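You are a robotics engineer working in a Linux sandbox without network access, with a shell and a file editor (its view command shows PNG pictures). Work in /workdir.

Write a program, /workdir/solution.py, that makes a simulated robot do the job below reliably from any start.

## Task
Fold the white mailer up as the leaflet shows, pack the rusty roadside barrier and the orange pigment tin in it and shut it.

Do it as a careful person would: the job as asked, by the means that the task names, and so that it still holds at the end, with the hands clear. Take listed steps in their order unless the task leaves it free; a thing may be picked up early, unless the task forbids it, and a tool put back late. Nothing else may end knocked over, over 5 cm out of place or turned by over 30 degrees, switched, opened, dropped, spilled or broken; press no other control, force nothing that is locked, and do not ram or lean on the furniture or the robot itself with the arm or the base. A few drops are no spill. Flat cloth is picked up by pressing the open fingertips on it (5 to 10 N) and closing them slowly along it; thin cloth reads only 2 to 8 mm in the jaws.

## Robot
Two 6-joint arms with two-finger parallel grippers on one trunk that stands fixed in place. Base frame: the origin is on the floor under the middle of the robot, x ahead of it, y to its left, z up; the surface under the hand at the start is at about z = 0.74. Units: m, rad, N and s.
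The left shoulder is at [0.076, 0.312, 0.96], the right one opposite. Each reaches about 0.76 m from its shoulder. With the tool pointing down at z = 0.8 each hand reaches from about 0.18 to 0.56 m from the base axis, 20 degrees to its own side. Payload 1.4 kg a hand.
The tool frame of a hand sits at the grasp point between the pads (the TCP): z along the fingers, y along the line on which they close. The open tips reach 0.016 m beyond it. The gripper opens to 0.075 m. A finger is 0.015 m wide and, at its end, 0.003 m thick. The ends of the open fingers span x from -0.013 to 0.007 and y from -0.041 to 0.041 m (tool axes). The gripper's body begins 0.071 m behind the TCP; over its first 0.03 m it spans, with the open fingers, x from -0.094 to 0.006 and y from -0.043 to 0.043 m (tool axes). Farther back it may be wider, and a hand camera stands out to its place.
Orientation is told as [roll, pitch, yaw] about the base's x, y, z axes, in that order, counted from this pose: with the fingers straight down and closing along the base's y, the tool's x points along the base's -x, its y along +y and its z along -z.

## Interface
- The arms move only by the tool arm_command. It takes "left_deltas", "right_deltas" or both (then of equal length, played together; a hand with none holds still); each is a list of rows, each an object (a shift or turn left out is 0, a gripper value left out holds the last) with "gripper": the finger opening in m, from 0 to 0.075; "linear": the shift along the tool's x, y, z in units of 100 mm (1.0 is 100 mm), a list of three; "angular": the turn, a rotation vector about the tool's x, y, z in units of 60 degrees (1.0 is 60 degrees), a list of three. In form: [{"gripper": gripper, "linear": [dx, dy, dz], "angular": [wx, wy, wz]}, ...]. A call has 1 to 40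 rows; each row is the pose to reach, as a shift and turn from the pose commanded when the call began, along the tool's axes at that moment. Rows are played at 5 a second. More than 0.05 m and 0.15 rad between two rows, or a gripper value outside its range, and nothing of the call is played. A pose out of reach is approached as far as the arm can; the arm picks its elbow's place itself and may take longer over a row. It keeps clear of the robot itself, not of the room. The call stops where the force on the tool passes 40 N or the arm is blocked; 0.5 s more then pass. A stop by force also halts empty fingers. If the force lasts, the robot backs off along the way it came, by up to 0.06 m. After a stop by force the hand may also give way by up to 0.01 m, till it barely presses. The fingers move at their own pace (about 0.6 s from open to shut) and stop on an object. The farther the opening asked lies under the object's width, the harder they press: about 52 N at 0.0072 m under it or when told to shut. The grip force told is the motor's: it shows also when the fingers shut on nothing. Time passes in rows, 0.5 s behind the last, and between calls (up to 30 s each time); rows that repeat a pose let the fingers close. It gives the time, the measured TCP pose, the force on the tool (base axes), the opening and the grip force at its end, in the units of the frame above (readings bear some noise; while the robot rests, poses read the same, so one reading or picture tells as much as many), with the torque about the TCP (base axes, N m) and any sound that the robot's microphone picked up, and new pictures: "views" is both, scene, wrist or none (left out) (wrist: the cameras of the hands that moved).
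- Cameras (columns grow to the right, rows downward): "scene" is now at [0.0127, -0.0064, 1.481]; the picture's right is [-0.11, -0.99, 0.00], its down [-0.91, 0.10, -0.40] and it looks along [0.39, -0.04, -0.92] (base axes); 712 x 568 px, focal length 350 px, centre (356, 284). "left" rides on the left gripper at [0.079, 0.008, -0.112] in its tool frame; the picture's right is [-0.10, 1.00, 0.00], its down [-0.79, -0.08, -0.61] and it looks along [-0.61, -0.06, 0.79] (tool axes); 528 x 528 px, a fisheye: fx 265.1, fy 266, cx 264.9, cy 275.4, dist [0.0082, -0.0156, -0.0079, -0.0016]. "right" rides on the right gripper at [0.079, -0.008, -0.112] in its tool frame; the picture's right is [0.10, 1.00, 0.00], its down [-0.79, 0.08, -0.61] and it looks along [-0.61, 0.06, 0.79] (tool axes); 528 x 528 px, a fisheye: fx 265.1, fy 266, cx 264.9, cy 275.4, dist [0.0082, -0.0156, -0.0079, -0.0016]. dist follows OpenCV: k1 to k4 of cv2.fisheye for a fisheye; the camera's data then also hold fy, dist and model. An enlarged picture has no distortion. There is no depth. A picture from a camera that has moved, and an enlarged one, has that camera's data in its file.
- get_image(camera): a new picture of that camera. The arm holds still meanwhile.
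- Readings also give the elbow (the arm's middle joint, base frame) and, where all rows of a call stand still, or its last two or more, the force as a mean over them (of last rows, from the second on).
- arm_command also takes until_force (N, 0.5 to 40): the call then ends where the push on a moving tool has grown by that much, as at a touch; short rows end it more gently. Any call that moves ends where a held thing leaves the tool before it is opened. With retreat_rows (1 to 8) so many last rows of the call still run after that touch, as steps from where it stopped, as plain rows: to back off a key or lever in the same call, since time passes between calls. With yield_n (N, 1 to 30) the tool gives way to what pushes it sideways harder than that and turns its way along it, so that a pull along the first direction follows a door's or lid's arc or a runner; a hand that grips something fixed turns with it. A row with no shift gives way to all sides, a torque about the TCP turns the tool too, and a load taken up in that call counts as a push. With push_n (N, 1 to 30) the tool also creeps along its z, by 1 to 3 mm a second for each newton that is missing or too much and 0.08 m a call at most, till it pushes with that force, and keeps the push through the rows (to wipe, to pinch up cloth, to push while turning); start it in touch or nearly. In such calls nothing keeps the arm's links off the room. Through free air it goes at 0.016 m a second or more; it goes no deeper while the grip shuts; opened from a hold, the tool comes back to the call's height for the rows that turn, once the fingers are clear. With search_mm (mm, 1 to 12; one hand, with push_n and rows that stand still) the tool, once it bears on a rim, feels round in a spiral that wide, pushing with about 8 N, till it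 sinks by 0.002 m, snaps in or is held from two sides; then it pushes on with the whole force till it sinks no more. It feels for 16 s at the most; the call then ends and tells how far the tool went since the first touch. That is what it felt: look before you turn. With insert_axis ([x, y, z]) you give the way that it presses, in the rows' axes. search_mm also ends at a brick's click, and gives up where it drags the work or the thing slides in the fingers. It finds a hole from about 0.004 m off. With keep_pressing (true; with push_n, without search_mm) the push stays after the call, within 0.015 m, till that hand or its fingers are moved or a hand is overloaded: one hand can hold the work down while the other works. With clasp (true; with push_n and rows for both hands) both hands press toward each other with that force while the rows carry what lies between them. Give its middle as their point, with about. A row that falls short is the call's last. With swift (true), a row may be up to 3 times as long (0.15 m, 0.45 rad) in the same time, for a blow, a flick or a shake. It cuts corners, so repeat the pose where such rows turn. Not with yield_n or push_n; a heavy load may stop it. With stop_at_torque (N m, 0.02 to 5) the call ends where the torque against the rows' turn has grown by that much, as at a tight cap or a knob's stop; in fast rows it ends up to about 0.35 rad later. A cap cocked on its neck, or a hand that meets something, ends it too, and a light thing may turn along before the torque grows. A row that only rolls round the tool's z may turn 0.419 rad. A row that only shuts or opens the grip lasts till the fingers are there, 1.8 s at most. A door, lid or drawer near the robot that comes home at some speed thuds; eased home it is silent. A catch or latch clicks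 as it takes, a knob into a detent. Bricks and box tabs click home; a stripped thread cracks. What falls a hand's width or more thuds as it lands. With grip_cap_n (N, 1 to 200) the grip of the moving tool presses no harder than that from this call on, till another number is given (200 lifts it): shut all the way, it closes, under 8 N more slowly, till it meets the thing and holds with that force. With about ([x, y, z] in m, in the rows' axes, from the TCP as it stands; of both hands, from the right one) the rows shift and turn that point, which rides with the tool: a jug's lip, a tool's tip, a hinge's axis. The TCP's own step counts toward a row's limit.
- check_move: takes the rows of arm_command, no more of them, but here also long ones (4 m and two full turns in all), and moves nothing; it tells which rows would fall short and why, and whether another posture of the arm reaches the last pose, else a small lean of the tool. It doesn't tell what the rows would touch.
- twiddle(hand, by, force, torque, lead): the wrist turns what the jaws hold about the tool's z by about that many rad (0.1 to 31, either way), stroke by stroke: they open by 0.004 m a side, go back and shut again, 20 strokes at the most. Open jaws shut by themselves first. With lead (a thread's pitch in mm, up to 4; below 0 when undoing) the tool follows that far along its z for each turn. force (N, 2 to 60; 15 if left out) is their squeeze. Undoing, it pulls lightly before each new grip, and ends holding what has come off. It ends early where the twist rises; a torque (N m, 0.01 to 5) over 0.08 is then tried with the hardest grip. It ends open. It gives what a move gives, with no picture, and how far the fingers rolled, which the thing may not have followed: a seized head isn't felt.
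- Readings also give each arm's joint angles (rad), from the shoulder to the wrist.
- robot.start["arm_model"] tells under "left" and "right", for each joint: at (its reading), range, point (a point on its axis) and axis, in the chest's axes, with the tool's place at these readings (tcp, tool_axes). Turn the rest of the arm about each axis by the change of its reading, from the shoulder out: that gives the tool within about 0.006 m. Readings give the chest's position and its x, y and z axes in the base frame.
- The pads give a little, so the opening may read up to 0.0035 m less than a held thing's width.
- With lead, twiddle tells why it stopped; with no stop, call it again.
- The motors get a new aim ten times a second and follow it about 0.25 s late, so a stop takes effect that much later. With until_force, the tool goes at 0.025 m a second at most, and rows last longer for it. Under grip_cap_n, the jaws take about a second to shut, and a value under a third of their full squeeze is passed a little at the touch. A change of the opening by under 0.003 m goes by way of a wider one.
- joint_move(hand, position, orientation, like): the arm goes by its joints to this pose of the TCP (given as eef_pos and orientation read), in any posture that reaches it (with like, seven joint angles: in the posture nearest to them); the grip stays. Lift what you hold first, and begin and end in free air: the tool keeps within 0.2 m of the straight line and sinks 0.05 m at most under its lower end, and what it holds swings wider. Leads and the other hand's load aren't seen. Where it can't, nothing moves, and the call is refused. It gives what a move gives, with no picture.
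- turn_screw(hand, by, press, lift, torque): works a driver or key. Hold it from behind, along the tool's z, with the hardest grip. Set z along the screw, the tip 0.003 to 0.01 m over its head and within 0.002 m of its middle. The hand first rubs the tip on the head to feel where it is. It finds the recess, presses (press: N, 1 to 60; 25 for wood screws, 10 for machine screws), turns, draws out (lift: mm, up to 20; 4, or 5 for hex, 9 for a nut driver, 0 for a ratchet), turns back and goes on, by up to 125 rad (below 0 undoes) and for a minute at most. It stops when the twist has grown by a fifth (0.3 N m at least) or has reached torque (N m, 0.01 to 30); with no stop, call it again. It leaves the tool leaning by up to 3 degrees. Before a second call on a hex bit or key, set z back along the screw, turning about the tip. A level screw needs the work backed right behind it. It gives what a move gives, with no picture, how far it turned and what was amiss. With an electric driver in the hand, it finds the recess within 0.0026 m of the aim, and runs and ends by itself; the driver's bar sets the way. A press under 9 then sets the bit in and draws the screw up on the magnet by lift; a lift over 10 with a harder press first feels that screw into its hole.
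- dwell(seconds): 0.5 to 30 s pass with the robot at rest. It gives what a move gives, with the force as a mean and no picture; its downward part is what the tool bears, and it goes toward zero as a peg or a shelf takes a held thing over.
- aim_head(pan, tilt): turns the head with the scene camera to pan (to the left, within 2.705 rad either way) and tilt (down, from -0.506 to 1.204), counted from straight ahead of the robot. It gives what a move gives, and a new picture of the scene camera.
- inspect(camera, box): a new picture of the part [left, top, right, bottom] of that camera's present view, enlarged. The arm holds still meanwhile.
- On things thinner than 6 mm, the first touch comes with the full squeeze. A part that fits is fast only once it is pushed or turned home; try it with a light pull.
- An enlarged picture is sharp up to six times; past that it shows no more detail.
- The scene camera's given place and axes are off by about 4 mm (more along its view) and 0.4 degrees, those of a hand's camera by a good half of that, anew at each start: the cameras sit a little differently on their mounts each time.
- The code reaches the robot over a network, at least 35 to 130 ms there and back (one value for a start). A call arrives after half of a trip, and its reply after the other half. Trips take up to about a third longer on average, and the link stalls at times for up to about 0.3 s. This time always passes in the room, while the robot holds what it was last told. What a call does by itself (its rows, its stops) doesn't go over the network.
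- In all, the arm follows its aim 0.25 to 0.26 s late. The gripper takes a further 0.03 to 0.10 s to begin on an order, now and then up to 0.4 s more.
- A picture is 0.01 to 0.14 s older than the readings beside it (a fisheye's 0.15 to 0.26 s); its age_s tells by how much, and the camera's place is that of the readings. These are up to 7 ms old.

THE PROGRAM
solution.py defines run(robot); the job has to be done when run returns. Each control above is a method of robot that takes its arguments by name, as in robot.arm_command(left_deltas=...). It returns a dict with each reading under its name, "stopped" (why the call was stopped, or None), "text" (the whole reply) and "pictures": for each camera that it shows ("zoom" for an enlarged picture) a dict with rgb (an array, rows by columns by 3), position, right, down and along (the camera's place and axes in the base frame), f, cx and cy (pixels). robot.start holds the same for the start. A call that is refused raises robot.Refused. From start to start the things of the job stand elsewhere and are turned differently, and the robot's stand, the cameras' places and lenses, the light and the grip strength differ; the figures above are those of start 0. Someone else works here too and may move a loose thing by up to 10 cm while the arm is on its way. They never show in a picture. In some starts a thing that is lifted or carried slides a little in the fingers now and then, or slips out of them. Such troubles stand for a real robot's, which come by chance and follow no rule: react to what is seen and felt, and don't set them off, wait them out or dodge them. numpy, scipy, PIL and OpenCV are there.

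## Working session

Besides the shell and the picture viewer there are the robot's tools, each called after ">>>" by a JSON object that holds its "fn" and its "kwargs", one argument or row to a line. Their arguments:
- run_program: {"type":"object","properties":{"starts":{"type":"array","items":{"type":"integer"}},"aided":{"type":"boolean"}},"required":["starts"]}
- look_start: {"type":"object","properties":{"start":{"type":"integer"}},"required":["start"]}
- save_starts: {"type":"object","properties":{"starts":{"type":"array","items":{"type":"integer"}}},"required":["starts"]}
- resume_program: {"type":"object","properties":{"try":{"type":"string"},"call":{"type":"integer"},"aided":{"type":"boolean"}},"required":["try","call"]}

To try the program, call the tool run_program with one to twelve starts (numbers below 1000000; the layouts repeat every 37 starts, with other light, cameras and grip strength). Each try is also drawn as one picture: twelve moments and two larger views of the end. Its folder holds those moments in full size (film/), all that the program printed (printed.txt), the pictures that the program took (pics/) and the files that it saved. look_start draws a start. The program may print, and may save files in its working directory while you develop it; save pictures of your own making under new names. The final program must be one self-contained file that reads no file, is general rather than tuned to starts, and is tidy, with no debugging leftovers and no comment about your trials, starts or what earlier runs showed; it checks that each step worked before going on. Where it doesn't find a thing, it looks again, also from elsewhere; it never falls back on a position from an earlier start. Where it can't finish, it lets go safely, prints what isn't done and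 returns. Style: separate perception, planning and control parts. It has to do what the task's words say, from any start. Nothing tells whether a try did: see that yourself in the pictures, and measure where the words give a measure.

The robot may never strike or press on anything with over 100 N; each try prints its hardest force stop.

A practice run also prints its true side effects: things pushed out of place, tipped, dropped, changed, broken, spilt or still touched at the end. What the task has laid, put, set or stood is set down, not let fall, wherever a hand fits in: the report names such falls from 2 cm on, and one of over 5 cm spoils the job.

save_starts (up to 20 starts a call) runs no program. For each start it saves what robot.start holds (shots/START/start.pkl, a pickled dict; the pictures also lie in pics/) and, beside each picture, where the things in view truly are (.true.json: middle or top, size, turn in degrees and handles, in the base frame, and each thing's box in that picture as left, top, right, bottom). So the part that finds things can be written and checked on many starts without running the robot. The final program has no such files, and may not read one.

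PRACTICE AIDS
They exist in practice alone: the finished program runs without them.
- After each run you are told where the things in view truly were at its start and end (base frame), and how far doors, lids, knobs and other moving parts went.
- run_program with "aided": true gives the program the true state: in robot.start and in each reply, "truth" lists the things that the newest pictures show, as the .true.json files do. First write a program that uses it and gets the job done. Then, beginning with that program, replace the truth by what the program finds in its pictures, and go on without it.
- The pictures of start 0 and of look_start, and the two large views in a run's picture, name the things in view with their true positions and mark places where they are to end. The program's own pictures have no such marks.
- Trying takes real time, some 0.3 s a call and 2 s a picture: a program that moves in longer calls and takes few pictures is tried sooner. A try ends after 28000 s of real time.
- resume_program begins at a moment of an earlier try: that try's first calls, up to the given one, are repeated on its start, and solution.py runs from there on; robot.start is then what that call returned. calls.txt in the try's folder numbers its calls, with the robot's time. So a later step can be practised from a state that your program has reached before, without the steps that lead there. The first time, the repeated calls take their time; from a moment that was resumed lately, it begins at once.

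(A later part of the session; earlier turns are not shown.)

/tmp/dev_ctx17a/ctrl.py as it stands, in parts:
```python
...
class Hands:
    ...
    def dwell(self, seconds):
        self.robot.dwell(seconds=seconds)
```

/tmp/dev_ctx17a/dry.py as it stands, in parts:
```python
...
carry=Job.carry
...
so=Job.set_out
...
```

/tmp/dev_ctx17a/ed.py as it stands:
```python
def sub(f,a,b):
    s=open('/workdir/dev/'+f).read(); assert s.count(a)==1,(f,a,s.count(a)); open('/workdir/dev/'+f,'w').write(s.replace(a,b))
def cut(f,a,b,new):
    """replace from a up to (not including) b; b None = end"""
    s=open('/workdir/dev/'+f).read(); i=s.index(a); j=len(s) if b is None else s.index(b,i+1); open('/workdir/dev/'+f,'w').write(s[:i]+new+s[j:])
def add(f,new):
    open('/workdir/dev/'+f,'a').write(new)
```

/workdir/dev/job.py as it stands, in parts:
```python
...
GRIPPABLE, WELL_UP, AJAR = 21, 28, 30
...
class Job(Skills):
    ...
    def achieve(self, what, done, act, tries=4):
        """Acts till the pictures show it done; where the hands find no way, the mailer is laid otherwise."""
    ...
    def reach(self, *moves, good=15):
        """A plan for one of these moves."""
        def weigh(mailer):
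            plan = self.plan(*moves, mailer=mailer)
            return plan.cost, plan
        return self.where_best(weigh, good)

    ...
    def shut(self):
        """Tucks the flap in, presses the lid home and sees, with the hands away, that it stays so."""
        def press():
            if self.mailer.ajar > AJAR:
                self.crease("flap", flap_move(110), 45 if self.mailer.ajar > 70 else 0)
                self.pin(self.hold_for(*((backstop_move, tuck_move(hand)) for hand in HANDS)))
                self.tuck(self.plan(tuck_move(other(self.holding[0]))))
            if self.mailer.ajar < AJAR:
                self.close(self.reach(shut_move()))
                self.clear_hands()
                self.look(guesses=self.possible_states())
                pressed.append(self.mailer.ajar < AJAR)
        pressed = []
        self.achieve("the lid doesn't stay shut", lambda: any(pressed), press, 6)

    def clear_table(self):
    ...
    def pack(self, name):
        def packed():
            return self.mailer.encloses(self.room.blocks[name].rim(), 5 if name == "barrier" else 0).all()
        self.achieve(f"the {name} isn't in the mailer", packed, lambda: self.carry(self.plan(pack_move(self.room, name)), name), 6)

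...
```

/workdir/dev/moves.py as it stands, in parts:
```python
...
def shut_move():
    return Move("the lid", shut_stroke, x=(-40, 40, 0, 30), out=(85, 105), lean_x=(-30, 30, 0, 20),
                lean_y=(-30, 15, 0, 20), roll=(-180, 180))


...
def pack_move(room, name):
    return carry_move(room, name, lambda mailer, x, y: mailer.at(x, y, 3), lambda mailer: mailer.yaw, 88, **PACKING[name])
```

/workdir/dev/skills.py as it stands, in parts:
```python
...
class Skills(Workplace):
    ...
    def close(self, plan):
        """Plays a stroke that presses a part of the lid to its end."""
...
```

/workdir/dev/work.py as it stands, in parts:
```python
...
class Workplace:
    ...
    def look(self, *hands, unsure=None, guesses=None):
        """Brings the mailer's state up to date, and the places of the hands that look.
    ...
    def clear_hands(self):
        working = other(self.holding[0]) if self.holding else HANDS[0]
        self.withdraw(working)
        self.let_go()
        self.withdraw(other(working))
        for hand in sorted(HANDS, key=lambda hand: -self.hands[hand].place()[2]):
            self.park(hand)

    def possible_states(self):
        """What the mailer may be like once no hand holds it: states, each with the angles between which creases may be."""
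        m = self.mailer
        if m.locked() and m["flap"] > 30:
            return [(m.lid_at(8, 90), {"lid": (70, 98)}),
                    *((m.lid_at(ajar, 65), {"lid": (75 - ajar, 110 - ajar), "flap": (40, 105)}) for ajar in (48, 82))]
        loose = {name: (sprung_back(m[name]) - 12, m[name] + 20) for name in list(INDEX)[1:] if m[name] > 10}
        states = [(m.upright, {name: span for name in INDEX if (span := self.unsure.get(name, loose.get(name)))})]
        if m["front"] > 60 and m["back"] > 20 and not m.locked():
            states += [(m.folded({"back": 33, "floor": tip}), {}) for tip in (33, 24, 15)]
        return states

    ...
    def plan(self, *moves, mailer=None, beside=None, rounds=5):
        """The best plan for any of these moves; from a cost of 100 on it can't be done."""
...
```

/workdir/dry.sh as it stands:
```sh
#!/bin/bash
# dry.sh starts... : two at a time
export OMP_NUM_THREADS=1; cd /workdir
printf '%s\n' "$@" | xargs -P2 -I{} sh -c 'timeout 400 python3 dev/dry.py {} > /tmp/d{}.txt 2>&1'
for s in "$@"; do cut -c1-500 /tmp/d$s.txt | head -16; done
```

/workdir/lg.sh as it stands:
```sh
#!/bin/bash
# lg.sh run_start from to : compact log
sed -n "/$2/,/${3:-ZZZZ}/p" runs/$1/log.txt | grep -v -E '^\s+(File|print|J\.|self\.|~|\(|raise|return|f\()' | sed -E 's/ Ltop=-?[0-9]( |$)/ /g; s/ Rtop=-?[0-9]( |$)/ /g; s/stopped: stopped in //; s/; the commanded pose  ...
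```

```bash
cd /workdir; cat > /tmp/p.py <<'EOF'
from ed import *
sub('job.py','''                self.close(self.reach(shut_move()))
                self.clear_hands()
                self.look(guesses=self.possible_states())
                pressed.append(self.mailer.ajar < AJAR)
        pressed = []
        self.achieve("the lid doesn't stay shut", lambda: any(pressed), press, 6)
''','''                plan = self.reach(shut_move())
                self.close(plan)
                self.hands.dwell(3)
                self.look(plan.hand, guesses=self.possible_states())
                pressed.append(self.mailer.ajar < AJAR)
        pressed = []
        self.achieve("the lid doesn't stay shut", lambda: any(pressed), press, 6)
        self.clear_hands()
''')
sub('job.py','''sees, with the hands away, that it stays so.''','''sees, with the hand off it, that it stays so.''')
sub('work.py','''{"lid": (75 - ajar, 110 - ajar), "flap": (40, 105)}) for ajar in (48, 82))]''','''{"lid": (75 - ajar, 110 - ajar), "flap": (48, 105)}) for ajar in (48, 82))]''')
sub('job.py','''lambda: self.carry(self.plan(pack_move(self.room, name)), name), 6)''','''lambda: self.carry(self.reach(pack_move(self.room, name), good=40), name), 6)''')
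EOF
PYTHONPATH=dev python3 /tmp/p.py; ./mkd.sh e29; cat dev/dry.py; cat dev/fake.py | head -80; grep -h "plan(.*) the \(barrier\|tin\)" runs/068_start*/log.txt | awk '{print $3,$4,$5}' | sort | uniq -c | sort -k4 -n | tail
```

```text
"""dry.py start [from-stage]: whole job with perfect arms on a saved layout"""
import sys,os,time,json; S=int(sys.argv[1]); os.makedirs(f'/tmp/dry{S}',exist_ok=True); os.chdir(f'/tmp/dry{S}')
src=open('/workdir/solution.py').read().replace("_log=open('log.txt','w')","_log=sys.stdout").replace("import builtins, pickle","import sys, builtins, pickle")
exec(src); exec(open('/workdir/dev/why.py').read()); register()
st=pickle.load(open(f'/workdir/shots/{S}/start.pkl','rb')); T={x['name']:x for x in json.load(open(f'/workdir/shots/{S}/pics/000_scene.true.json'))['things']}
class R: start=st; Refused=Exception
SPY=Spy(R)
def play(s,h,rows,**o):
    a=s[h]; *a.aim,a.opening=rows[-1]; a.adrift=False
    a.width={40:68,5:10}.get(round(a.opening),max(a.opening,3)) if not getattr(s,'has',0) else max(s.has,a.opening)
    a.measured=a.target-a.kin.offsets-a.kin.sag(a.target)+a.kin.FLEX*a.torque; a.pose=a.kin.forward(a.measured)[:2]; SPY.t+=0.2*len(rows)+0.6; SPY.n+=1
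    s.clicks+=1; return True
Hands.play=play; Hands.dwell=lambda s,t:None; tell=lambda *a:None; snap=tell; _print=print
def print(*a,**k):
    if not str(a[0]).startswith('  left at'): _print(*a,**k)
def look(s,*a,unsure=None,guesses=None):
    if guesses: s.mailer=guesses[0][0]
    if unsure and 'left front ear' in unsure and 'right front ear' in unsure: s.mailer=s.mailer.folded({'front':92,'left front ear':-41,'right front ear':-41})
Job.look=look; Job.find_goods=lambda s,n:None; Job.spot=lambda s,n,v,near,w:Block(near.centre,GOODS[n],near.yaw if near.yaw or n=='tin' else s.byaw); Eyes.wrist=lambda s,h:None
Job.find_again=lambda s:(_print('  !! again'),s.clear_hands())
carry=Job.carry
def carry2(s,plan,name):
    s.hands.has=GOODS[name][1]/MM; y=plan(s.mailer)['set'][-1].R[:,1]; s.byaw=np.arctan2(-y[0],y[1])
    try: carry(s,plan,name)
    finally: s.hands.has=0
Job.carry=carry2
so=Job.set_out
def so2(s,plan):
    m=s.mailer; _print(f"{plan.move.what[4:].replace('edge of the ','^').replace('left ','L').replace('right ','R')}:{plan.hand[0].upper()}{plan.cost:.0f}",end=' ')
    if plan.cost>float(os.environ.get('WHY',1e9)): _print(f'@{m.origin[:2]} {m.yaw:.0f}\n'+why(s.planner,plan.hand,plan(m),s.obstacle(plan.hand) if s.holding else None))
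    so(s,plan)
Job.set_out=so2
sl=Job.slide_to
def sl2(s,goal):
    if not s.lies_at(goal): _print(f'>({goal[0]:.2f},{goal[1]:.2f},{goal[2]:.0f})',end=' ')
    sl(s,goal)
Job.slide_to=sl2
names=[n for n,_ in STAGES]
if len(sys.argv)>2:
    J=pickle.load(open(sys.argv[2]+'.pkl','rb')); first=names.index(sys.argv[2])+1; J.planner.random=np.random.default_rng(1)
else:
    J=Job(SPY); first=2; v=View(st['pictures']['scene']); top=Overhead(v,(0.1,-0.6),(0.95,0.75),0.005); J.wood=wood_colour(top); room=J.room
    room.near,room.far,room.right,room.left=tb=find_table(top,J.wood); room.far=room.near+0.59
    t=T['white mailer']; J.mailer=Mailer([0,0,0],np.eye(3)).laid(*t['centre'][:2],t['yaw'])
    room.blocks["next table"]=Block((0.6,room.right-0.33,TABLE),(0.8,0.6,0.18))
    lf=find_leaflet(top,J.wood,tb,covered_by(J.mailer,v,top,0.02))
    room.blocks['leaflet']=lf or leaflet_at(room.near+0.36,room.right+0.45,0.0)
    for n,k in (('barrier','rusty roadside barrier'),('tin','orange pigment tin')): room.blocks[n]=good_at(n,*T[k]['centre'][:2],np.radians(T[k]['yaw'])*(n=='barrier')+1e-6*(n=='barrier'))
    for h in HANDS: J.park(h)
J.hands.robot=J.eyes.robot=None; J.hands.reply=None; goods=lambda J:0; t0=time.time()
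_print(f'#{S} table',np.round([J.room.near,J.room.right,J.room.left],2),est_line(J.mailer))
for n,f in STAGES[first:]:
    _print(f' {n}:',end=' ')
    try: f(J)
    except Exception as e: _print('FAIL',repr(e) if isinstance(e,Stuck) else traceback.format_exc()[-700:],est_line(J.mailer)); break
    _print(f'[{time.time()-t0:.0f}s cpu, {SPY.t:.0f}s]'); pickle.dump(J,open(n+'.pkl','wb'))
"""dry run: fake.py checkpoint  (perfect arms, looks change nothing)"""
import sys,os,time; os.chdir('/tmp'); cp=sys.argv[1]
src=open('/workdir/solution.py').read().replace("open('/workdir/resume.txt').read().strip()",repr(cp)).replace("_log=open('log.txt','w')","_log=sys.stdout").replace("import builtins, pickle","import sys, builtins, pickle")
exec(src); exec(open('/workdir/dev/why.py').read())
def play(s,hh,rows,**o):
    SPY.n+=1
    for h,poses in [(hh,rows)]:
        a=s[h]; *a.aim,a.opening=poses[-1]; a.adrift=False; a.width={40:68,28:36,33:41}.get(round(a.opening),max(a.opening,3))
        a.measured=a.target-a.kin.offsets-a.kin.sag(a.target)+a.kin.FLEX*a.torque; a.pose=a.kin.forward(a.measured)[:2]; SPY.t+=0.2*len(poses)+0.6
    s.clicks+=1; return True
Hands.play=play
def instrument(cls):
    cls.look=lambda s,*a,**k:None; cls.find_goods=lambda s,n:None; cls.spot=lambda s,n,v,near,w:near; Eyes.wrist=lambda s,h:None; cls.find_again=lambda s:setattr(s,"mailer",s.mailer.folded(s.mailer.locked())); globals()["peek"]=lambda J:0; cp0=globals()["checkpoint"]; globals()["checkpoint"]=lambda J,n:(cp0(J,n),print(est_line(J.mailer)))
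    ch=Planner.choose
    def choose2(s,hand,build,ranges,*a,**k):
        t=time.time(); c,v=ch(s,hand,build,ranges,*a,**k)
        if not getattr(s,'quiet',0):
            print(f"  plan {hand[0].upper()} {c:.1f}",' '.join(f'{k}={x:.0f}' for k,x in v.items()),f'{time.time()-t:.1f}s')
            if c>float(os.environ.get('WHY',1e9)): print(why(s,hand,build(**v),*a[:1]))
        return c,v
    Planner.choose=choose2
tell=lambda *a:None; snap=tell
class R: start={'time':1}; Refused=Exception; dwell=lambda **k:{}
run(R)
      1 barrier R 1.4
      1 tin R 1.7
      1 tin R 2.1
      1 tin R 2.3
      1 tin R 2.7
      1 barrier R 6.4
      1 barrier R 13.9
      1 tin R 128.3
      1 barrier L 166.4
      1 tin R 170.0
```

```bash
cd /workdir; cat dev/plan.py
```

```text
def hand_balls():
    """Balls that fill the hand, in tool axes: x, y, z, radius, and the finger (-1 or 1) that each rides on."""
    balls = []
    for depth, count in ((1.5, 2), (8, 3), (16, 3), (25, 4), (36, 4), (48, 4), (62, 5), (76, 5)):
        radius = 1.5 + depth / 8
        far = np.interp(depth, (0, 56, 71), (-5, -55, -95))
        balls += [(x, s * radius, 16 - depth, radius, s) for s in (-1, 1)
                  for x in np.linspace(7 - radius, far + 1.4 * radius, count)]
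    balls += [(x, y, -86, 17, 0) for x in (-81, -57, -33, -9) for y in (-31, 0, 31)]
    balls += [(-44, 0, z, 33, 0) for z in (-115, -140)]
    balls += [(x, 0, -95 - 0.4 * x, 10, 0) for x in (15, 32, 49, 66)] + [(85, 0, -125, 21, 0)]
    return np.array(balls) * [MM, MM, MM, MM, 1]


HAND = hand_balls()
LINKS = np.array([(4, 0, 0, 36), (4, -30, 0, 38), (4, -9, 63, 40), (3, 0, 0, 48), (3, -55, 15, 45), (3, -115, 38, 48),
                  (3, -197, 34, 58), (2, 0, 0, 56), (2, -90, 0, 44)]) * [1, MM, MM, MM]
RADII = np.r_[HAND[:, 3], LINKS[:, 3]]
FINGERS = np.r_[HAND[:, 4] != 0, np.zeros(len(LINKS), bool)]
TIPS = FINGERS * np.where(np.r_[HAND[:, 2], LINKS[:, 3]] > 0.005, 1.0, 0.004)
PALM = np.r_[(HAND[:, 2] > -0.11) & (HAND[:, 4] == 0), np.zeros(len(LINKS))] * 0.016
SLACK = np.where(FINGERS, 0.006, 0.016)


def arm_balls(kin, q, opening):
    p, R, points, axes = kin.forward(q)
    local = HAND[:, :3] + HAND[:, 4:] * vector(0, column(opening) * MM / 2, 0)
    end = LINKS[:, 0].astype(int)
    along = unit(points[..., end, :] - points[..., end - 1, :])
    links = points[..., end, :] + along * LINKS[:, 1:2] + np.cross(along, axes[..., 1:2, :]) * LINKS[:, 2:3]
    return np.concatenate([p[..., None, :] + local @ np.swapaxes(R, -1, -2), links], -2)


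def panel_fields():
    """For each panel the distance to its outline on a millimetre grid round its middle."""
    grid = np.stack(np.meshgrid(np.arange(-160, 161), np.arange(-160, 161), indexing="ij"), -1) * MM
    middles = np.array([np.r_[(p.outline.min(0) + p.outline.max(0)) / 2, 0] for p in PANELS])
    fields = [cv2.distanceTransform((~p.holds(grid + m[:2])).astype(np.uint8), cv2.DIST_L2, 5) * MM
              for p, m in zip(PANELS, middles)]
    return middles, np.array(fields, np.float32)


MIDDLES, FIELDS = panel_fields()


def card_gaps(mailer, points):
    """The distance of each point from each panel."""
    R, t = (np.array(v) for v in zip(*mailer.frames))
    corner = np.einsum("pi,pij->jp", t, R) + MIDDLES.T - [[0.1605], [0.1605], [0]]
    x, y, z = np.tensordot(R.transpose(2, 0, 1).astype(np.float32), points.T.astype(np.float32), 1) - column(corner).astype(np.float32)
    cells = np.clip(x * 1000, 0, 320).astype(np.int32) * 321 + np.clip(y * 1000, 0, 320).astype(np.int32)
    aside = FIELDS.take(cells + np.arange(len(PANELS), dtype=np.int32)[:, None] * 321 ** 2)
    return np.sqrt(aside ** 2 + np.maximum(np.abs(z) - CARD / 2, 0) ** 2)


class Block:
    """A box, turned by the yaw and leaning along its length."""

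    def __init__(self, centre, size, yaw=0.0, lean=0.0):
        self.centre, self.half, self.yaw = np.array(centre, float), np.array(size, float) / 2, yaw
        self.R = rot(UP, yaw) @ rot((0, 1, 0), lean)

    def rim(self):
        """Points along its edges."""
        return self.centre + vector(*np.meshgrid(np.linspace(-1, 1, 7), (-1, 1), (-1, 1))).reshape(-1, 3) * self.half @ self.R.T

    def gaps(self, points):
        flat = np.reshape(points, (-1, 3)).T
        beyond = np.abs(self.R.T @ flat - column(self.centre @ self.R)) - column(self.half)
        gap = np.sqrt(np.sum(np.maximum(beyond, 0) ** 2, 0)) + np.minimum(beyond.max(0), 0)
        return gap.reshape(np.shape(points)[:-1])


TRUNK = [Block((0.045, 0, 0.66), (0.23, 0.82, 0.46)), Block((0, 0, 1.2), (0.14, 0.14, 0.7)),
         Block((0.06, 0.3, 0.93), (0.13, 0.13, 0.16)), Block((0.06, -0.3, 0.93), (0.13, 0.13, 0.16))]


GUARDED = [Block((0.045, 0, 0.645), (0.23, 0.86, 0.46)), *TRUNK[1:]]
GUARD_RADII = RADII + PALM


def guard_gaps(kin, asked, opening):
    """How far a pose that is asked for keeps from those that the robot refuses for its own sake, in units of slack."""
    balls = arm_balls(kin, asked, opening)[..., :-3, :] - kin.displaced
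    gap = np.min([block.gaps(balls) for block in GUARDED], 0) - GUARD_RADII[:-3]
    return np.minimum(gap.min(-1) / 0.03, kin.margin(asked) / 0.06)


class Step:
    """A point of the tool (tip: mm, tool axes) at a place, the mailer's state, and the push and the moment given there."""

    def __init__(self, place, R, tip, opening, mailer, touch=(), push=(0, 0, 0), speed=0.05, moment=(0, 0, 0)):
        self.R, self.tip, self.opening, self.mailer = R, np.asarray(tip, float) * MM, opening, mailer
        self.p = place - turned(R, self.tip)
        self.touch, self.push, self.speed = touch, np.asarray(push, float), speed
        self.moment = np.asarray(moment, float)


def turned_about(points, poses):
    """Where the points of a thing are when it is laid on the table at each (x, y, yaw)."""
    x, y, yaw = np.moveaxis(poses[..., None, :], -1, 0)
    c, s = cosd(yaw), sind(yaw)
    return vector(x + c * points[:, 0] - s * points[:, 1], y + s * points[:, 0] + c * points[:, 1], TABLE + points[:, 2])


class Room:
    """What the hands must keep clear of."""

    def __init__(self):
        self.blocks = {}
        self.near, self.far, self.right, self.left = 0.0, 1.0, -1.0, 1.0

    def on_table(self, points):
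        """How far within the table's edges these points lie."""
        x, y = points[..., 0], points[..., 1]
        return np.minimum(np.minimum(x - self.near, self.far - x), np.minimum(y - self.right, self.left - y))

    def bears(self, points):
        return self.on_table(points) > 0.012

    def mailer_gaps(self, mailer, poses):
        """How far the mailer, laid at each (x, y, yaw), keeps from other things and from falling off the table."""
        rim = (rim_of(mailer.upright) - mailer.origin) @ mailer.R
        points = turned_about(np.vstack([rim, [0, 0.02, 0]]), poses)
        gap = self.on_table(points[..., -1, :]) - 0.045
        for block in self.blocks.values():
            gap = np.minimum(gap, block.gaps(points).min(-1))
        return gap

    def load_gaps(self, points, mailer):
        """How far the points of a carried thing keep from everything, in units of its slack."""
        gap = np.minimum(points[..., 2] - TABLE, card_gaps(mailer, points.reshape(-1, 3)).min(0).reshape(points.shape[:-1]) - 0.006)
        return np.min([gap] + [block.gaps(points) for block in (*self.blocks.values(), *TRUNK)], 0) / 0.008

    def gaps(self, balls, mailer, touch=(), others=None):
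        """How far each ball keeps from everything, in units of its slack."""
        gap = balls[..., 2] - TABLE + np.where(FINGERS & ("table" in touch), 1.0, 0.0)
        if "footing" in touch:
            gap = np.minimum(gap, np.where(TIPS > 0.5, self.on_table(balls) - 0.003, 1.0))
        for name, block in self.blocks.items():
            gap = np.minimum(gap, block.gaps(balls) + np.where(FINGERS & (name in touch), 1.0, 0.0))
        for block in TRUNK:
            gap[..., :-3] = np.minimum(gap[..., :-3], block.gaps(balls[..., :-3, :]))
        if mailer is not None:
            card = card_gaps(mailer, balls.reshape(-1, 3)).reshape((-1,) + balls.shape[:-1])
            card[[INDEX[name] for name in touch if name in INDEX]] += FINGERS
            card[[INDEX[name[:-5]] for name in touch if name.endswith(" face")]] += TIPS
            card[[INDEX[name[:-1]] for name in touch if name.endswith("!")]] += PALM
            gap = np.minimum(gap, card.min(0))
        if others is not None:
            centres, radii, flat = (v.astype(np.float32) for v in (*others, balls.reshape(-1, 3)))
            apart = np.sum(flat ** 2, 1)[:, None] + np.sum(centres ** 2, 1) - 2 * flat @ centres.T
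            gap = np.minimum(gap, (np.sqrt(np.maximum(apart, 0)) - radii - 0.008).min(1).reshape(gap.shape))
        return (gap - RADII) / SLACK


def steps_of(stroke):
    return [step for part in stroke.values() for step in part]


class Planner:
    def __init__(self, room, kin):
        self.room, self.kin = room, kin
        self.random = np.random.default_rng(0)

    def swept(self, hand, steps):
        """The balls of an arm all along its steps, as an obstacle for the other arm."""
        kin = self.kin[hand]
        keep = ~FINGERS | (np.arange(len(RADII)) % 3 == 0)
        balls = [arm_balls(kin, kin.inverse(s.p, s.R)[0], s.opening)[keep] for s in steps]
        balls, radii = np.concatenate(balls), np.tile(RADII[keep], len(steps))
        distinct = np.unique(np.round(np.c_[balls, radii] / 0.014), axis=0, return_index=True)[1]
        return balls[distinct], radii[distinct]

    def judge(self, hand, steps, cost, others, shortlist):
        """Adds what the joint limits and the gaps cost; only the most hopeful few are checked for gaps."""
        kin, count = self.kin[hand], len(cost)

        def each(name, *shape):
            return np.stack([np.broadcast_to(getattr(step, name), (count, *shape)) for step in steps])
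        p = each("p", 3)
        q, margin = kin.inverse(p, each("R", 3, 3))
        near = np.linalg.norm(np.diff(p, axis=0), axis=2) < 0.1
        leap = (near * np.abs(np.diff(q, axis=0)).max(2) > 1.5).any(0)
        margin = np.where(leap, -1.0, margin.min(0))
        cost = cost + 10 * np.maximum(1 - margin / 0.2, 0) ** 2 + 100 * (margin < 0.01)
        order = np.argsort(cost)[:shortlist if cost.min() < 100 else 10]
        q, opening = q[:, order], each("opening")[:, order]
        balls = arm_balls(kin, q, opening)
        gap = np.min([self.room.gaps(balls[i], s.mailer, s.touch, None if i and np.array_equal(q[i], q[i - 1]) else others)
                      for i, s in enumerate(steps)], 0)
        torque, easing = kin.load(q, *(each(name, 3)[:, order] for name in ("tip", "push", "moment")))
        gap = np.c_[gap, guard_gaps(kin, kin.asked(q, torque), opening).min(0)]
        crowding = np.maximum(1 - gap, 0) ** 2
        cost = cost[order] + 20 * (1 - 1 / easing.max(0))
        return order, cost + 10 * crowding.max(1) + 10 * crowding.mean(1) + 100 * (gap.min(1) < 0)

    def choose(self, hand, build, ranges, others=None, rounds=5):
        """The best values for build(**values); a range is (low, high) or (low, high, liked, how far off costs 1).

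        Gives the cost and the values. From a cost of 100 on, the stroke can't be done.
        """
        low, high, liked, leeway = np.array([(*r, 0, np.inf)[:4] for r in ranges.values()], float).T
        values = self.random.uniform(low, high, (600, len(low)))
        for i in range(rounds):
            cost = np.sum(((values - liked) / leeway) ** 2, 1)
            steps = steps_of(build(**dict(zip(ranges, values.T))))
            order, cost = self.judge(hand, steps, cost, others, 40 if i else 150)
            best = values[order[np.argsort(cost)[:5]]]
            mutants = best[self.random.integers(0, 5, 35)] + self.random.normal(size=(35, len(low))) * (
                high - low) * 0.15 * 0.6 ** i
            values = np.vstack([best, np.clip(mutants, low, high)])
        return cost.min(), dict(zip(ranges, best[0]))

    def route(self, hand, start, goal, opening, mailer, others, load=None):
        """Joint angles to pass through on a free way from start to goal, or None; load are points in the tool's axes."""
        kin = self.kin[hand]

        def gaps(q):
            gap = np.min(self.room.gaps(arm_balls(kin, q, opening), mailer, (), others) / np.where(FINGERS, wide, 1), -1)
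            gap = np.minimum(gap, 1.5 * guard_gaps(kin, kin.asked(q), opening))
            if load is None:
                return gap
            p, R = kin.forward(q)[:2]
            return np.minimum(gap, self.room.load_gaps(p[..., None, :] + load @ np.swapaxes(R, -1, -2), mailer).min(-1))

        def free(way):
            for a, b in zip(way[:-1], way[1:]):
                q = np.linspace(a, b, int(np.abs(b - a).max() / 0.035) + 2)
                need = np.minimum(*(g - 0.2 + np.abs(q - end).max(1) * 10 * wary ** 2 / wide for g, end in ends))
                if (gaps(q) < np.minimum(need, 0.8 * wary)).any():
                    return False
            return True
        for wary, wide, kinds in ((1.0, 3.0, 2), (1.0, 1.8, 3), (1.0, 1.0, 5), (0.4, 1.0, 5)):
            ends = [(gaps(q), q) for q in (start, goal)]
            if free([start, goal]):
                return [goal]
            for count, scatter in ((1, 0.2), (2, 0.2), (1, 0.5), (2, 0.4), (2, 0.7))[:kinds]:
                share = self.random.uniform(0, 1, (300, 1, 1)) if count == 1 else np.array([[[0.05], [0.95]]])
                vias = start + share * (goal - start) + self.random.normal(size=(300, count, 6)) * scatter
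                vias = np.clip(vias, kin.LOW + 0.1, kin.HIGH - 0.1)
                vias = vias[(gaps(vias) > 1.5).all(1) & (vias[..., 2] > 0.6).all(1)]
                ways = [np.vstack([start, via, goal]) for via in vias]
                ways.sort(key=lambda way: np.linalg.norm(np.diff(way, axis=0) * [2, 2, 2, 1, 1, 0.5], axis=1).sum())
                for way in ways[:50]:
                    if free(way):
                        return list(way[1:])
        return None

    def slide_way(self, mailer, goal):
        """Poses (x, y, yaw) by which the mailer gets to the goal clear of all else, or None."""
        start = mailer.pose
        turn = (goal[2] - start[2] + 180) % 360 - 180
        ends = vector(*goal[:2], start[2] + turn - np.sign(turn) * 360 * (np.arange(400) % 4 == 3))
        shares = np.linspace(0, 1, 25)[1:, None, None]
        bulges = self.random.normal(size=(2, 400, 3)) * [0.07, 0.12, 20] * np.linspace(0, 1, 400)[:, None]
        ways = start + shares * (ends - start) + np.sin(np.pi * shares) * (bulges[0] + (2 * shares - 1) * bulges[1])
        gap = self.room.mailer_gaps(mailer, ways)
        gone = np.linalg.norm(np.diff(ways, axis=0, prepend=start + 0 * ways[:1]) * [1, 1, 0.003], axis=2).cumsum(0)
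        at_first = self.room.mailer_gaps(mailer, start)
        cost = gone[-1] + 40 * np.maximum(np.minimum(at_first + gone / 4, 0.01) - gap, 0).max(0)
        cost += 0.3 * np.mean(np.maximum(1 - gap / 0.03, 0) ** 2, 0)
        cost += np.mean(np.maximum(np.abs(ways[..., 0] - 0.38) - 0.06, 0), 0) * 5
        cost += 100 * (gap.min(0) < min(0.004, at_first - 0.002))
        return ways[:, cost.argmin()] if cost.min() < 100 else None

    def places(self, mailer, liked):
        """Poses (x, y, yaw) at which the mailer lies clear of all else, from the nearest to the liked one on."""
        astray = np.random.default_rng(0).normal(size=(2400, 3)) * np.linspace(0, 4, 2400)[:, None]
        astray = astray[np.argsort(np.linalg.norm(astray, axis=1))]
        poses = liked + astray * [0.025, 0.05, 14]
        chosen = []
        for i in np.flatnonzero((self.room.mailer_gaps(mailer, poses) > 0.012) & (np.abs(poses[:, 0] - 0.41) < 0.1)):
            if np.all(np.linalg.norm(astray[i] - astray[chosen], axis=1) > max(0.9, 0.33 * np.linalg.norm(astray[i]))):
                chosen.append(i)
        return poses[chosen[:60]]

    def spots(self, name, mailer, home):
        """Poses (x, y, yaw) at which one of the goods is much less in the way of the work than now, the best first."""
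        room, good = self.room, self.room.blocks[name]
        now = np.r_[good.centre[:2], np.degrees(good.yaw)]
        poses = np.vstack([now, self.random.uniform((max(room.near, 0.24), room.right, -50), (0.56, room.right + 0.2, 50), (3000, 3))])
        points = turned_about(((good.rim() - good.centre) @ good.R)[::2] + good.half[2] * UP, poses)
        leeway = 0.05 * np.minimum(np.abs(points[..., 0] - home[0]) / 0.14, 1) ** 2
        cost = np.maximum(points[..., 1] - home[1] + 0.35 - leeway, 0).max(1) + 0.04 * np.linalg.norm(poses[:, :2] - now[:2], axis=1)
        gap = np.minimum(room.on_table(points) + 0.025, card_gaps(mailer, points.reshape(-1, 3)).min(0).reshape(len(poses), -1))
        for block in [block for key, block in room.blocks.items() if key not in (name, "next table")]:
            gap = np.minimum(gap, block.gaps(points))
        better = np.flatnonzero((gap.min(1) > 0.037) & (cost < cost[0] - 0.02))
        return poses[better[np.argsort(cost[better])][:60:12]]

    def lookouts(self, hand, mailer, count):
        """Postures, as unlike as may be, from which the hand's camera sees the mailer well."""
        kin, n = self.kin[hand], 6000
        p = mailer.origin + self.random.uniform((-0.2, -0.25, 0.09), (0.1, 0.25, 0.17), (n, 3))
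        R = leaning(mailer, *self.random.uniform((-45, -45, -180), (45, 45, 180), (n, 3)).T)
        q, margin = kin.inverse(p, R)
        camera, sight = p + R @ [0.08, 0, -0.11], R @ [-0.45, 0, 0.89]
        aside = np.linalg.norm(camera + sight * (TABLE - camera[:, 2:]) / sight[:, 2:] - mailer.at(0, 40), axis=1)
        q = q[np.argsort(aside + (margin < 0.15) + (sight[:, 2] > -0.5))[:min(300, np.sum(margin > 0.15) // 4)]]
        q = q[(self.room.gaps(arm_balls(kin, q, OPEN), mailer).min(1) > 2.5) & (guard_gaps(kin, q, OPEN) > 2)]
        chosen = [q[0]]
        while len(chosen) < count:
            apart = np.linalg.norm((q[:, None] - chosen) * [2, 2, 2, 1.5, 1.5, 0.7], axis=2)
            chosen.append(q[apart.min(1).argmax()])
        return chosen[:1] + sorted(chosen[1:], key=lambda posture: posture[5])
```

```bash
cd /workdir; grep "plan(.*) the \(barrier\|tin\) . 1[0-9][0-9]" runs/068_start*/log.txt runs/067_start*/log.txt | cut -c1-150; (./dry.sh 20 21 2>&1 | cut -c1-330) ; ls shots | sort -n | tr '\n' ' '
```

```text
runs/068_start50/log.txt:  plan(2) the barrier L 166.4 turn=72 end=-48 lean=-1 x=0 y=22 tip_back=6
runs/068_start50/log.txt:  plan(2) the tin R 170.0 turn=-3 end=-9 lean=-31 x=-31 y=-28
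runs/068_start50/log.txt:  plan(2) the tin R 128.3 turn=-35 end=83 lean=-10 x=30 y=-23
Traceback (most recent call last):
  File "/workdir/dev/dry.py", line 5, in <module>
    st=pickle.load(open(f'/workdir/shots/{S}/start.pkl','rb')); T={x['name']:x for x in json.load(open(f'/workdir/shots/{S}/pics/000_scene.true.json'))['things']}
                   ~~~~^^^^^^^^^^^^^^^^^^^^^^^^^^^^^^^^^^^^^^
FileNotFoundError: [Errno 2] No such file or directory: '/workdir/shots/20/start.pkl'
Traceback (most recent call last):
  File "/workdir/dev/dry.py", line 5, in <module>
    st=pickle.load(open(f'/workdir/shots/{S}/start.pkl','rb')); T={x['name']:x for x in json.load(open(f'/workdir/shots/{S}/pics/000_scene.true.json'))['things']}
                   ~~~~^^^^^^^^^^^^^^^^^^^^^^^^^^^^^^^^^^^^^^
FileNotFoundError: [Errno 2] No such file or directory: '/workdir/shots/21/start.pkl'
0 1 2 3 4 5 6 7 8 9 10 11 12 13 14 15 16 17 18 19 
```

```bash
cd /workdir; W=200 ./lg.sh 068_start50 '>> pack' '>> wings' | sed -E 's/ (Lfe|Lbe|Lwall|Ltop|Linner|Rfe|Rbe|Rwall|Rtop|Rinner|front)=-?[0-9]+//g' | grep -v "pick:\|carry:" | head -50; grep -n "barrier'" runs/068_start50/log.txt | cut -c1-250
```

```text
>> pack
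plan(1) the front L 0.0 along=2 out=26 pitch=0 flip=1
[470] look 163/227 back=87 @433,27,-96 | true:  434,33,-95
[471] take:reach L tip[0, -66, 28] err[-2, -2, 1] w=2.2 F[-1, -1, 1] |  @431,34,-95 z1 tilt1
[472] take:sq0 L tip[0, -66, 28] err[-2, -2, 1] w=1.9 F[-2, -1, 1] |  @431,33,-95 z1 tilt1
[473] take:lead L tip[-5, -115, 29] err[-1, 1, 2] w=1.9 F[5, 5, -2] | @383,37,-102 z5 tilt4
[474] bend:leave L tip[-7, -123, 76] err[-3, -2, 0] w=31.9 F[1, 0, -5] |  @381,37,-102
[476] look 207/269 back=87 @382,30,-101 | true:  381,37,-102
plan(1) the barrier R 0.8 turn=180 end=80 lean=-2 x=1 y=23 tip_back=9
[489] look 194/225 back=87 @381,32,-102 | true:  381,37,-102
plan(2) the barrier L 166.4 turn=72 end=-48 lean=-1 x=0 y=22 tip_back=6
!! ASTRAY ion.py", line 2047, in set_out Stuck('no hand can get at the barrier')
[498] withdraw: R tip[-3, 22, 93] err[-1, 0, 0] w=61.2 F[-3, 2, 0] |  @379,38,-102
[499] withdraw: R tip[-1, 18, 124] err[0, 0, 1] w=61.2 F[5, -3, -3] |  @379,38,-102
[500] withdraw: R tip[-1, 12, 192] err[0, -2, 0] w=61.2 F[13, -6, -5] |  @379,38,-102
[503] look 273/287 back=87 @381,32,-102 | true:  379,38,-102
plan(1) the front L 0.0 along=-0 out=23 pitch=-0 flip=0
[510] look 213/264 back=87 @380,30,-101 | true:  379,38,-102
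[511] take:reach L tip[-3, -67, 25] err[-2, -4, 1] w=2.2 F[0, -1, 3] |  @375,37,-102 z1 tilt1
[512] take:sq0 L tip[-2, -67, 25] err[-2, -4, 1] w=2.2 F[-2, -1, 2] |  @375,37,-102 z1 tilt1
[513] take:lead L tip[-4, -36, 25] err[-3, -3, 1] w=1.9 F[1, 2, 2] |  @408,36,-100 z3 tilt2
[514] bend:leave L tip[-3, -38, 73] err[-2, -3, -1] w=31.9 F[-1, 0, -1] |  @407,36,-100
[516] look 186/242 back=87 @409,28,-100 | true: 407,36,-100
plan(2) the tin R 170.0 turn=-3 end=-9 lean=-31 x=-31 y=-28
!! ASTRAY ion.py", line 2047, in set_out Stuck('no hand can get at the tin')
[517] withdraw: L tip[-3, -72, 74] err[-3, -4, 0] w=46.1 F[1, 2, 0] |  @407,36,-100
[518] withdraw: L tip[-2, -70, 103] err[-3, -1, -1] w=46.1 F[-1, 0, -1] |  @407,36,-100
[519] withdraw: L tip[0, -71, 174] err[-1, -1, -1] w=46.1 F[-2, 0, -2] |  @407,36,-100
[522] look 269/289 back=87 @409,30,-100 | true:  407,36,-100
plan(1) the front L 0.0 along=-17 out=34 pitch=5 flip=1
[529] look 241/300 back=87 lid=-4 @409,29,-100 | true:  407,36,-100
[530] take:reach L tip[-20, -67, 34] err[-3, -4, -1] w=2.2 F[-1, -2, 1] |  @405,37,-100 z2 tilt1
[531] take:sq0 L tip[-20, -67, 34] err[-3, -4, -1] w=2.2 F[-1, -1, 1] |  @405,37,-100 z2 tilt1
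[532] take:lead L tip[-70, -147, 34] err[-2, -6, -1] w=2.2 F[1, 3, -1] |  @337,101,-98 z2 tilt1
[533] bend:leave L tip[-73, -145, 87] err[-1, -2, 2] w=32.2 F[-1, -2, -2] |  @336,101,-98
[535] look 253/297 back=87 @339,96,-98 | true: 336,101,-98
plan(1) the tin R 1.2 turn=5 end=-10 lean=-12 x=-6 y=-25
!! ASTRAY lution.py", line 2241, in pick Astray()
[544] withdraw: R tip[368, 194, 6] err[-1, 1, 1] w=14.6 F[-1, 8, -3] |  @336,101,-98
[545] withdraw: R tip[370, 189, 35] err[0, 2, 1] w=14.6 F[0, 3, -1] |  @336,101,-98
[546] withdraw: R tip[370, 184, 105] err[-1, 1, 2] w=14.6 F[-1, 0, -1] |  @336,101,-98
[549] look 252/266 back=87 @338,96,-98 | true:  336,101,-98
plan(1) the front L 0.0 along=-1 out=32 pitch=-1 flip=0
[558] look 214/270 back=87 @338,95,-98 | true: 336,101,-98
[559] take:reach L tip[-4, -67, 34] err[-3, -4, 1] w=2.2 F[-4, -5, 2] |  @333,102,-98 z2 tilt1
[560] take:sq0 L tip[-4, -68, 34] err[-2, -5, 1] w=2.2 F[-1, -2, 1] |  @333,102,-98 z2 tilt1
[561] take:lead L tip[1, -24, 34] err[-2, -4, 0] w=1.9 F[3, 5, 1] |  @377,103,-88 z3 tilt2
[562] bend:leave L tip[3, -25, 82] err[-2, -3, -1] w=31.9 F[1, 1, -2] |  @376,103,-88
[564] look 148/214 back=87 @378,97,-89 | true: 376,103,-88
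plan(2) the tin R 128.3 turn=-35 end=83 lean=-10 x=30 y=-23
16:   {'barrier': ([0.329, -0.273, 0.752], 151), 'tin': ([0.482, -0.293, 0.75], 0)} [([0.336, -0.265, 0.752], -30.0, 0), ([0.483, -0.286, 0.749], -155.0, 0)]
324:  !! ASTRAY ion.py", line 2047, in set_out Stuck('no hand can get at the barrier')
```

```bash
cd /workdir; (./dry.sh 7 9 2>&1 | cut -c1-330)
```

```text
#7 table [ 0.2  -0.28  0.57]  @291,370,-86
 aside: barrier:R0 tin:R0 [1s cpu, 44s]
 edges: ^Lback ear:L0 ^Lback ear:L0 ^Rback ear:L0 ^Rback ear:L0 ^Rinner:L0 ^Rinner:L0 >(0.36,0.30,-74) Lback ear:L0 ^front:L3 ^front:L3 ^Linner:L0 ^Linner:L0 [19s cpu, 248s]
 ends: Lback ear:L0 Rback ear:L3 >(0.39,0.29,-16) Lback ear:L0 Lback ear:L0 [30s cpu, 309s]
 front: >(0.35,0.07,-95) front:L1 Linner:L7 floor:R0 front wall:L11 >(0.34,0.11,-108) front:L0 Lfront ear:L3 >(0.36,0.25,-69) front:L0 Rfront ear:L2 [110s cpu, 478s]
 right: >(0.35,0.12,-92) front:L0 floor:L3 Rinner:R8 Lback ear:L0 Rroll:R5 [139s cpu, 577s]
 left: >(0.44,0.03,-96) front:L0 front:R2 Linner:L2 Lroll:L3 [171s cpu, 664s]
 pack: >(0.38,0.03,-102) front:L0 barrier:R3 tin:R3 [178s cpu, 737s]
 wings: Lwing:L2 Rwing:R0 front:R0 Lwing:L1 >(0.39,0.07,-99) front:L0 front:L0 Rwing:R0 [191s cpu, 864s]
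 shut: flap:R1 >(0.37,-0.01,-103) front:L0 back wall:R1 flap:L0 lid:L0 [274s cpu, 982s]
 end:    {} []
[274s cpu, 982s]
#9 table [ 0.31 -0.38  0.53]  @442,190,-72
 aside: barrier:R0 tin:R0 [1s cpu, 47s]
 edges: ^Linner:L0 ^Linner:L0 ^Lback ear:L2 ^Lback ear:L2 ^front:L8 ^front:L9 >(0.46,0.26,-88) front:L0 ^Rinner:L0 ^Rinner:L0 ^Rback ear:L7 ^Rback ear:L7 [29s cpu, 267s]
 ends: Lback ear:L1 Rback ear:L5 >(0.45,0.20,-26) front:L0 Lback ear:L0 [37s cpu, 334s]
 front: >(0.42,0.08,-79) front:L0 floor:R0 front wall:L0 >(0.41,0.03,-63) front:L0 Lfront ear:R11 >(0.42,0.10,-92) front:L0 Rfront ear:L6 [79s cpu, 499s]
 right: floor:L4 Rinner:R3 Lback ear:L1 Rroll:R5 [90s cpu, 582s]
 left: >(0.44,0.03,-96) front:L0 Rwall:R4 Linner:L4 Lroll:L3 [111s cpu, 669s]
 pack: >(0.39,0.03,-102) front:L0 barrier:R1 tin:R2 [118s cpu, 751s]
 wings: Lwing:L3 Rwing:R0 front:R0 Lwing:L1 front:L0 Rwing:R0 [125s cpu, 867s]
 shut: flap:R2 back wall:R0 flap:L0 lid:L0 [131s cpu, 948s]
 end:    {} []
[131s cpu, 948s]
```

```bash
cd /workdir; W=170 ./lg.sh 068_start50 '>> pack' '>> wings' | sed -E 's/ (Lfe|Lbe|Lwall|Ltop|Linner|Rfe|Rbe|Rwall|Rtop|Rinner|front)=-?[0-9]+//g' | sed -n '9,26p;62,110p'; cat runs/068_start50/calls.txt | sed -n '495,507p' | cut -c1-120; ls runs/068_start50/pics | sed -n '1,400p' | tail -130 | grep png | tr '\n' ' '
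```

```text
plan(1) the barrier R 0.8 turn=180 end=80 lean=-2 x=1 y=23 tip_back=9
[485] pick:sq0 R tip[310, 8, -1] err[2, -1, -1] w=35.3 F[2, -1, 5] |  @381,37,-102
[486] carry:lift R tip[308, 10, 88] err[-1, 1, 0] w=35.3 F[0, 1, -2] |  @381,37,-102
[489] look 194/225 back=87 @381,32,-102 | true:  381,37,-102
[490] carry:set R tip[3, 25, 12] err[3, 3, -4] w=35.3 F[-4, 1, 2] |  @381,37,-102
[494] carry:set R tip[0, 20, 8] err[0, -2, 2] w=35.3 F[-1, 1, 3] |  @381,37,-102
[495] carry:sq47 R tip[-1, 23, 9] err[-1, 0, 3] w=47.3 F[-2, 2, 3] |  @379,38,-102
[496] carry:leave R tip[-1, 23, 93] err[-1, 0, -1] w=47.3 F[1, 0, -2] |  @379,38,-102
plan(2) the barrier L 166.4 turn=72 end=-48 lean=-1 x=0 y=22 tip_back=6
!! ASTRAY ion.py", line 2047, in set_out Stuck('no hand can get at the barrier')
[498] withdraw: R tip[-3, 22, 93] err[-1, 0, 0] w=61.2 F[-3, 2, 0] |  @379,38,-102
[499] withdraw: R tip[-1, 18, 124] err[0, 0, 1] w=61.2 F[5, -3, -3] |  @379,38,-102
[500] withdraw: R tip[-1, 12, 192] err[0, -2, 0] w=61.2 F[13, -6, -5] |  @379,38,-102
[503] look 273/287 back=87 @381,32,-102 | true:  379,38,-102
plan(1) the front L 0.0 along=-0 out=23 pitch=-0 flip=0
[510] look 213/264 back=87 @380,30,-101 | true:  379,38,-102
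[511] take:reach L tip[-3, -67, 25] err[-2, -4, 1] w=2.2 F[0, -1, 3] |  @375,37,-102 z1 tilt1
[512] take:sq0 L tip[-2, -67, 25] err[-2, -4, 1] w=2.2 F[-2, -1, 2] |  @375,37,-102 z1 tilt1
[570] look 272/293 back=87 @378,98,-88 | true:  376,103,-88
plan(1) the front L 0.0 along=-2 out=34 pitch=-0 flip=1
[578] look 143/235 back=87 @378,97,-89 | true: 376,103,-88
[579] take:reach L tip[-4, -67, 37] err[-2, -4, 1] w=2.2 F[-1, -1, 1] |  @374,102,-89 z3 tilt2
[580] take:sq0 L tip[-5, -67, 37] err[-2, -4, 1] w=2.2 F[-1, -3, 1] |  @374,102,-89 z3 tilt2
[581] take:lead L tip[56, 47, 37] err[-5, -4, 2] w=2.2 F[2, 4, 2] | @487,39,-96 z2 tilt1
[582] bend:leave L tip[59, 46, 82] err[-2, -3, -4] w=32.2 F[0, 0, -1] |  @487,39,-96
[584] look 108/267 back=87 @488,29,-97 | true:  487,39,-96
!! ASTRAY lution.py", line 1973, in look Astray()
[585] withdraw: L tip[-4, -73, 79] err[-1, -4, -2] w=46.1 F[0, 1, 1] |  @487,39,-96
[586] withdraw: L tip[-5, -72, 108] err[-3, -2, -3] w=46.1 F[-1, 0, -1] |  @487,39,-96
[587] withdraw: L tip[-4, -71, 181] err[-2, -1, 0] w=46.1 F[-2, -4, -1] |  @487,39,-96
[590] look 58/306 back=87 flap=-4 Lwing=7 @474,52,-107 | true:  487,39,-96
[591] look 24/268 back=87 @457,35,-64 | true:  487,39,-96
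[593] look 270/294 back=87 @491,32,-96 | true:  487,39,-96
plan(2) the tin R 2.3 turn=-32 end=-8 lean=-16 x=35 y=-27
[605] pick:sq0 R tip[412, -25, 6] err[-1, 0, 0] w=39.4 F[0, -2, 1] |  @487,39,-96
[606] carry:lift R tip[413, -23, 95] err[-1, 2, 1] w=39.4 F[1, 0, -2] |  @487,39,-96
[609] look 370/426 back=87 @489,34,-96 | true:  487,39,-96
[610] carry:set R tip[40, -21, 14] err[5, 1, -5] w=39.4 F[-3, 4, 1] |  @487,39,-96
[614] carry:set R tip[34, -24, 11] err[-1, -1, 3] w=39.4 F[-1, 1, 3] |  @487,39,-96
[615] carry:sq51 R tip[35, -25, 6] err[0, -3, -2] w=51.4 F[1, -3, 2] |  @487,39,-96
[616] carry:leave R tip[35, -23, 99] err[0, -1, 3] w=51.4 F[-6, 7, 0] |  @487,39,-96
== pack call 617 t=1353 real=2853 cpu=176
>> wings
495 1141.0 s arm_command
496 1143.0 s arm_command
497 1143.1 s get_image
498 1145.8 s arm_command
499 1147.2 s arm_command
500 1149.4 s arm_command
501 1158.2 s arm_command
502 1159.3 s aim_head
503 1159.5 s inspect
504 1160.8 s aim_head
505 1161.0 s inspect
506 1162.8 s aim_head
507 1162.9 s inspect
411_zoom.png 413_right.png 414_zoom.png 447_right.png 448_zoom.png 452_left.png 453_zoom.png 459_left.png 460_zoom.png 463_right.png 464_zoom.png 467_left.png 468_zoom.png 473_left.png 474_zoom.png 476_left.png 477_zoom.png 517_left.png 518_zoom.png 522_left.png 523_zoom.png 528_left.png 529_zoom.png 532_right.png 542_right.png 543_zoom.png 551_right.png 556_scene.png 557_zoom.png 558_scene.png 559_zoom.png 560_scene.png 561_zoom.png 563_left.png 564_zoom.png 569_left.png 570_zoom.png 575_scene.png 576_zoom.png 577_scene.png 578_zoom.png 579_scene.png 580_zoom.png 582_left.png 583_zoom.png 588_left.png 589_zoom.png 592_right.png 602_scene.png 603_zoom.png 604_scene.png 605_zoom.png 606_zoom.png 607_scene.png 608_zoom.png 609_zoom.png 611_left.png 612_zoom.png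 617_left.png 618_zoom.png 623_scene.png 624_zoom.png 625_scene.png 626_zoom.png 627_zoom.png 
```

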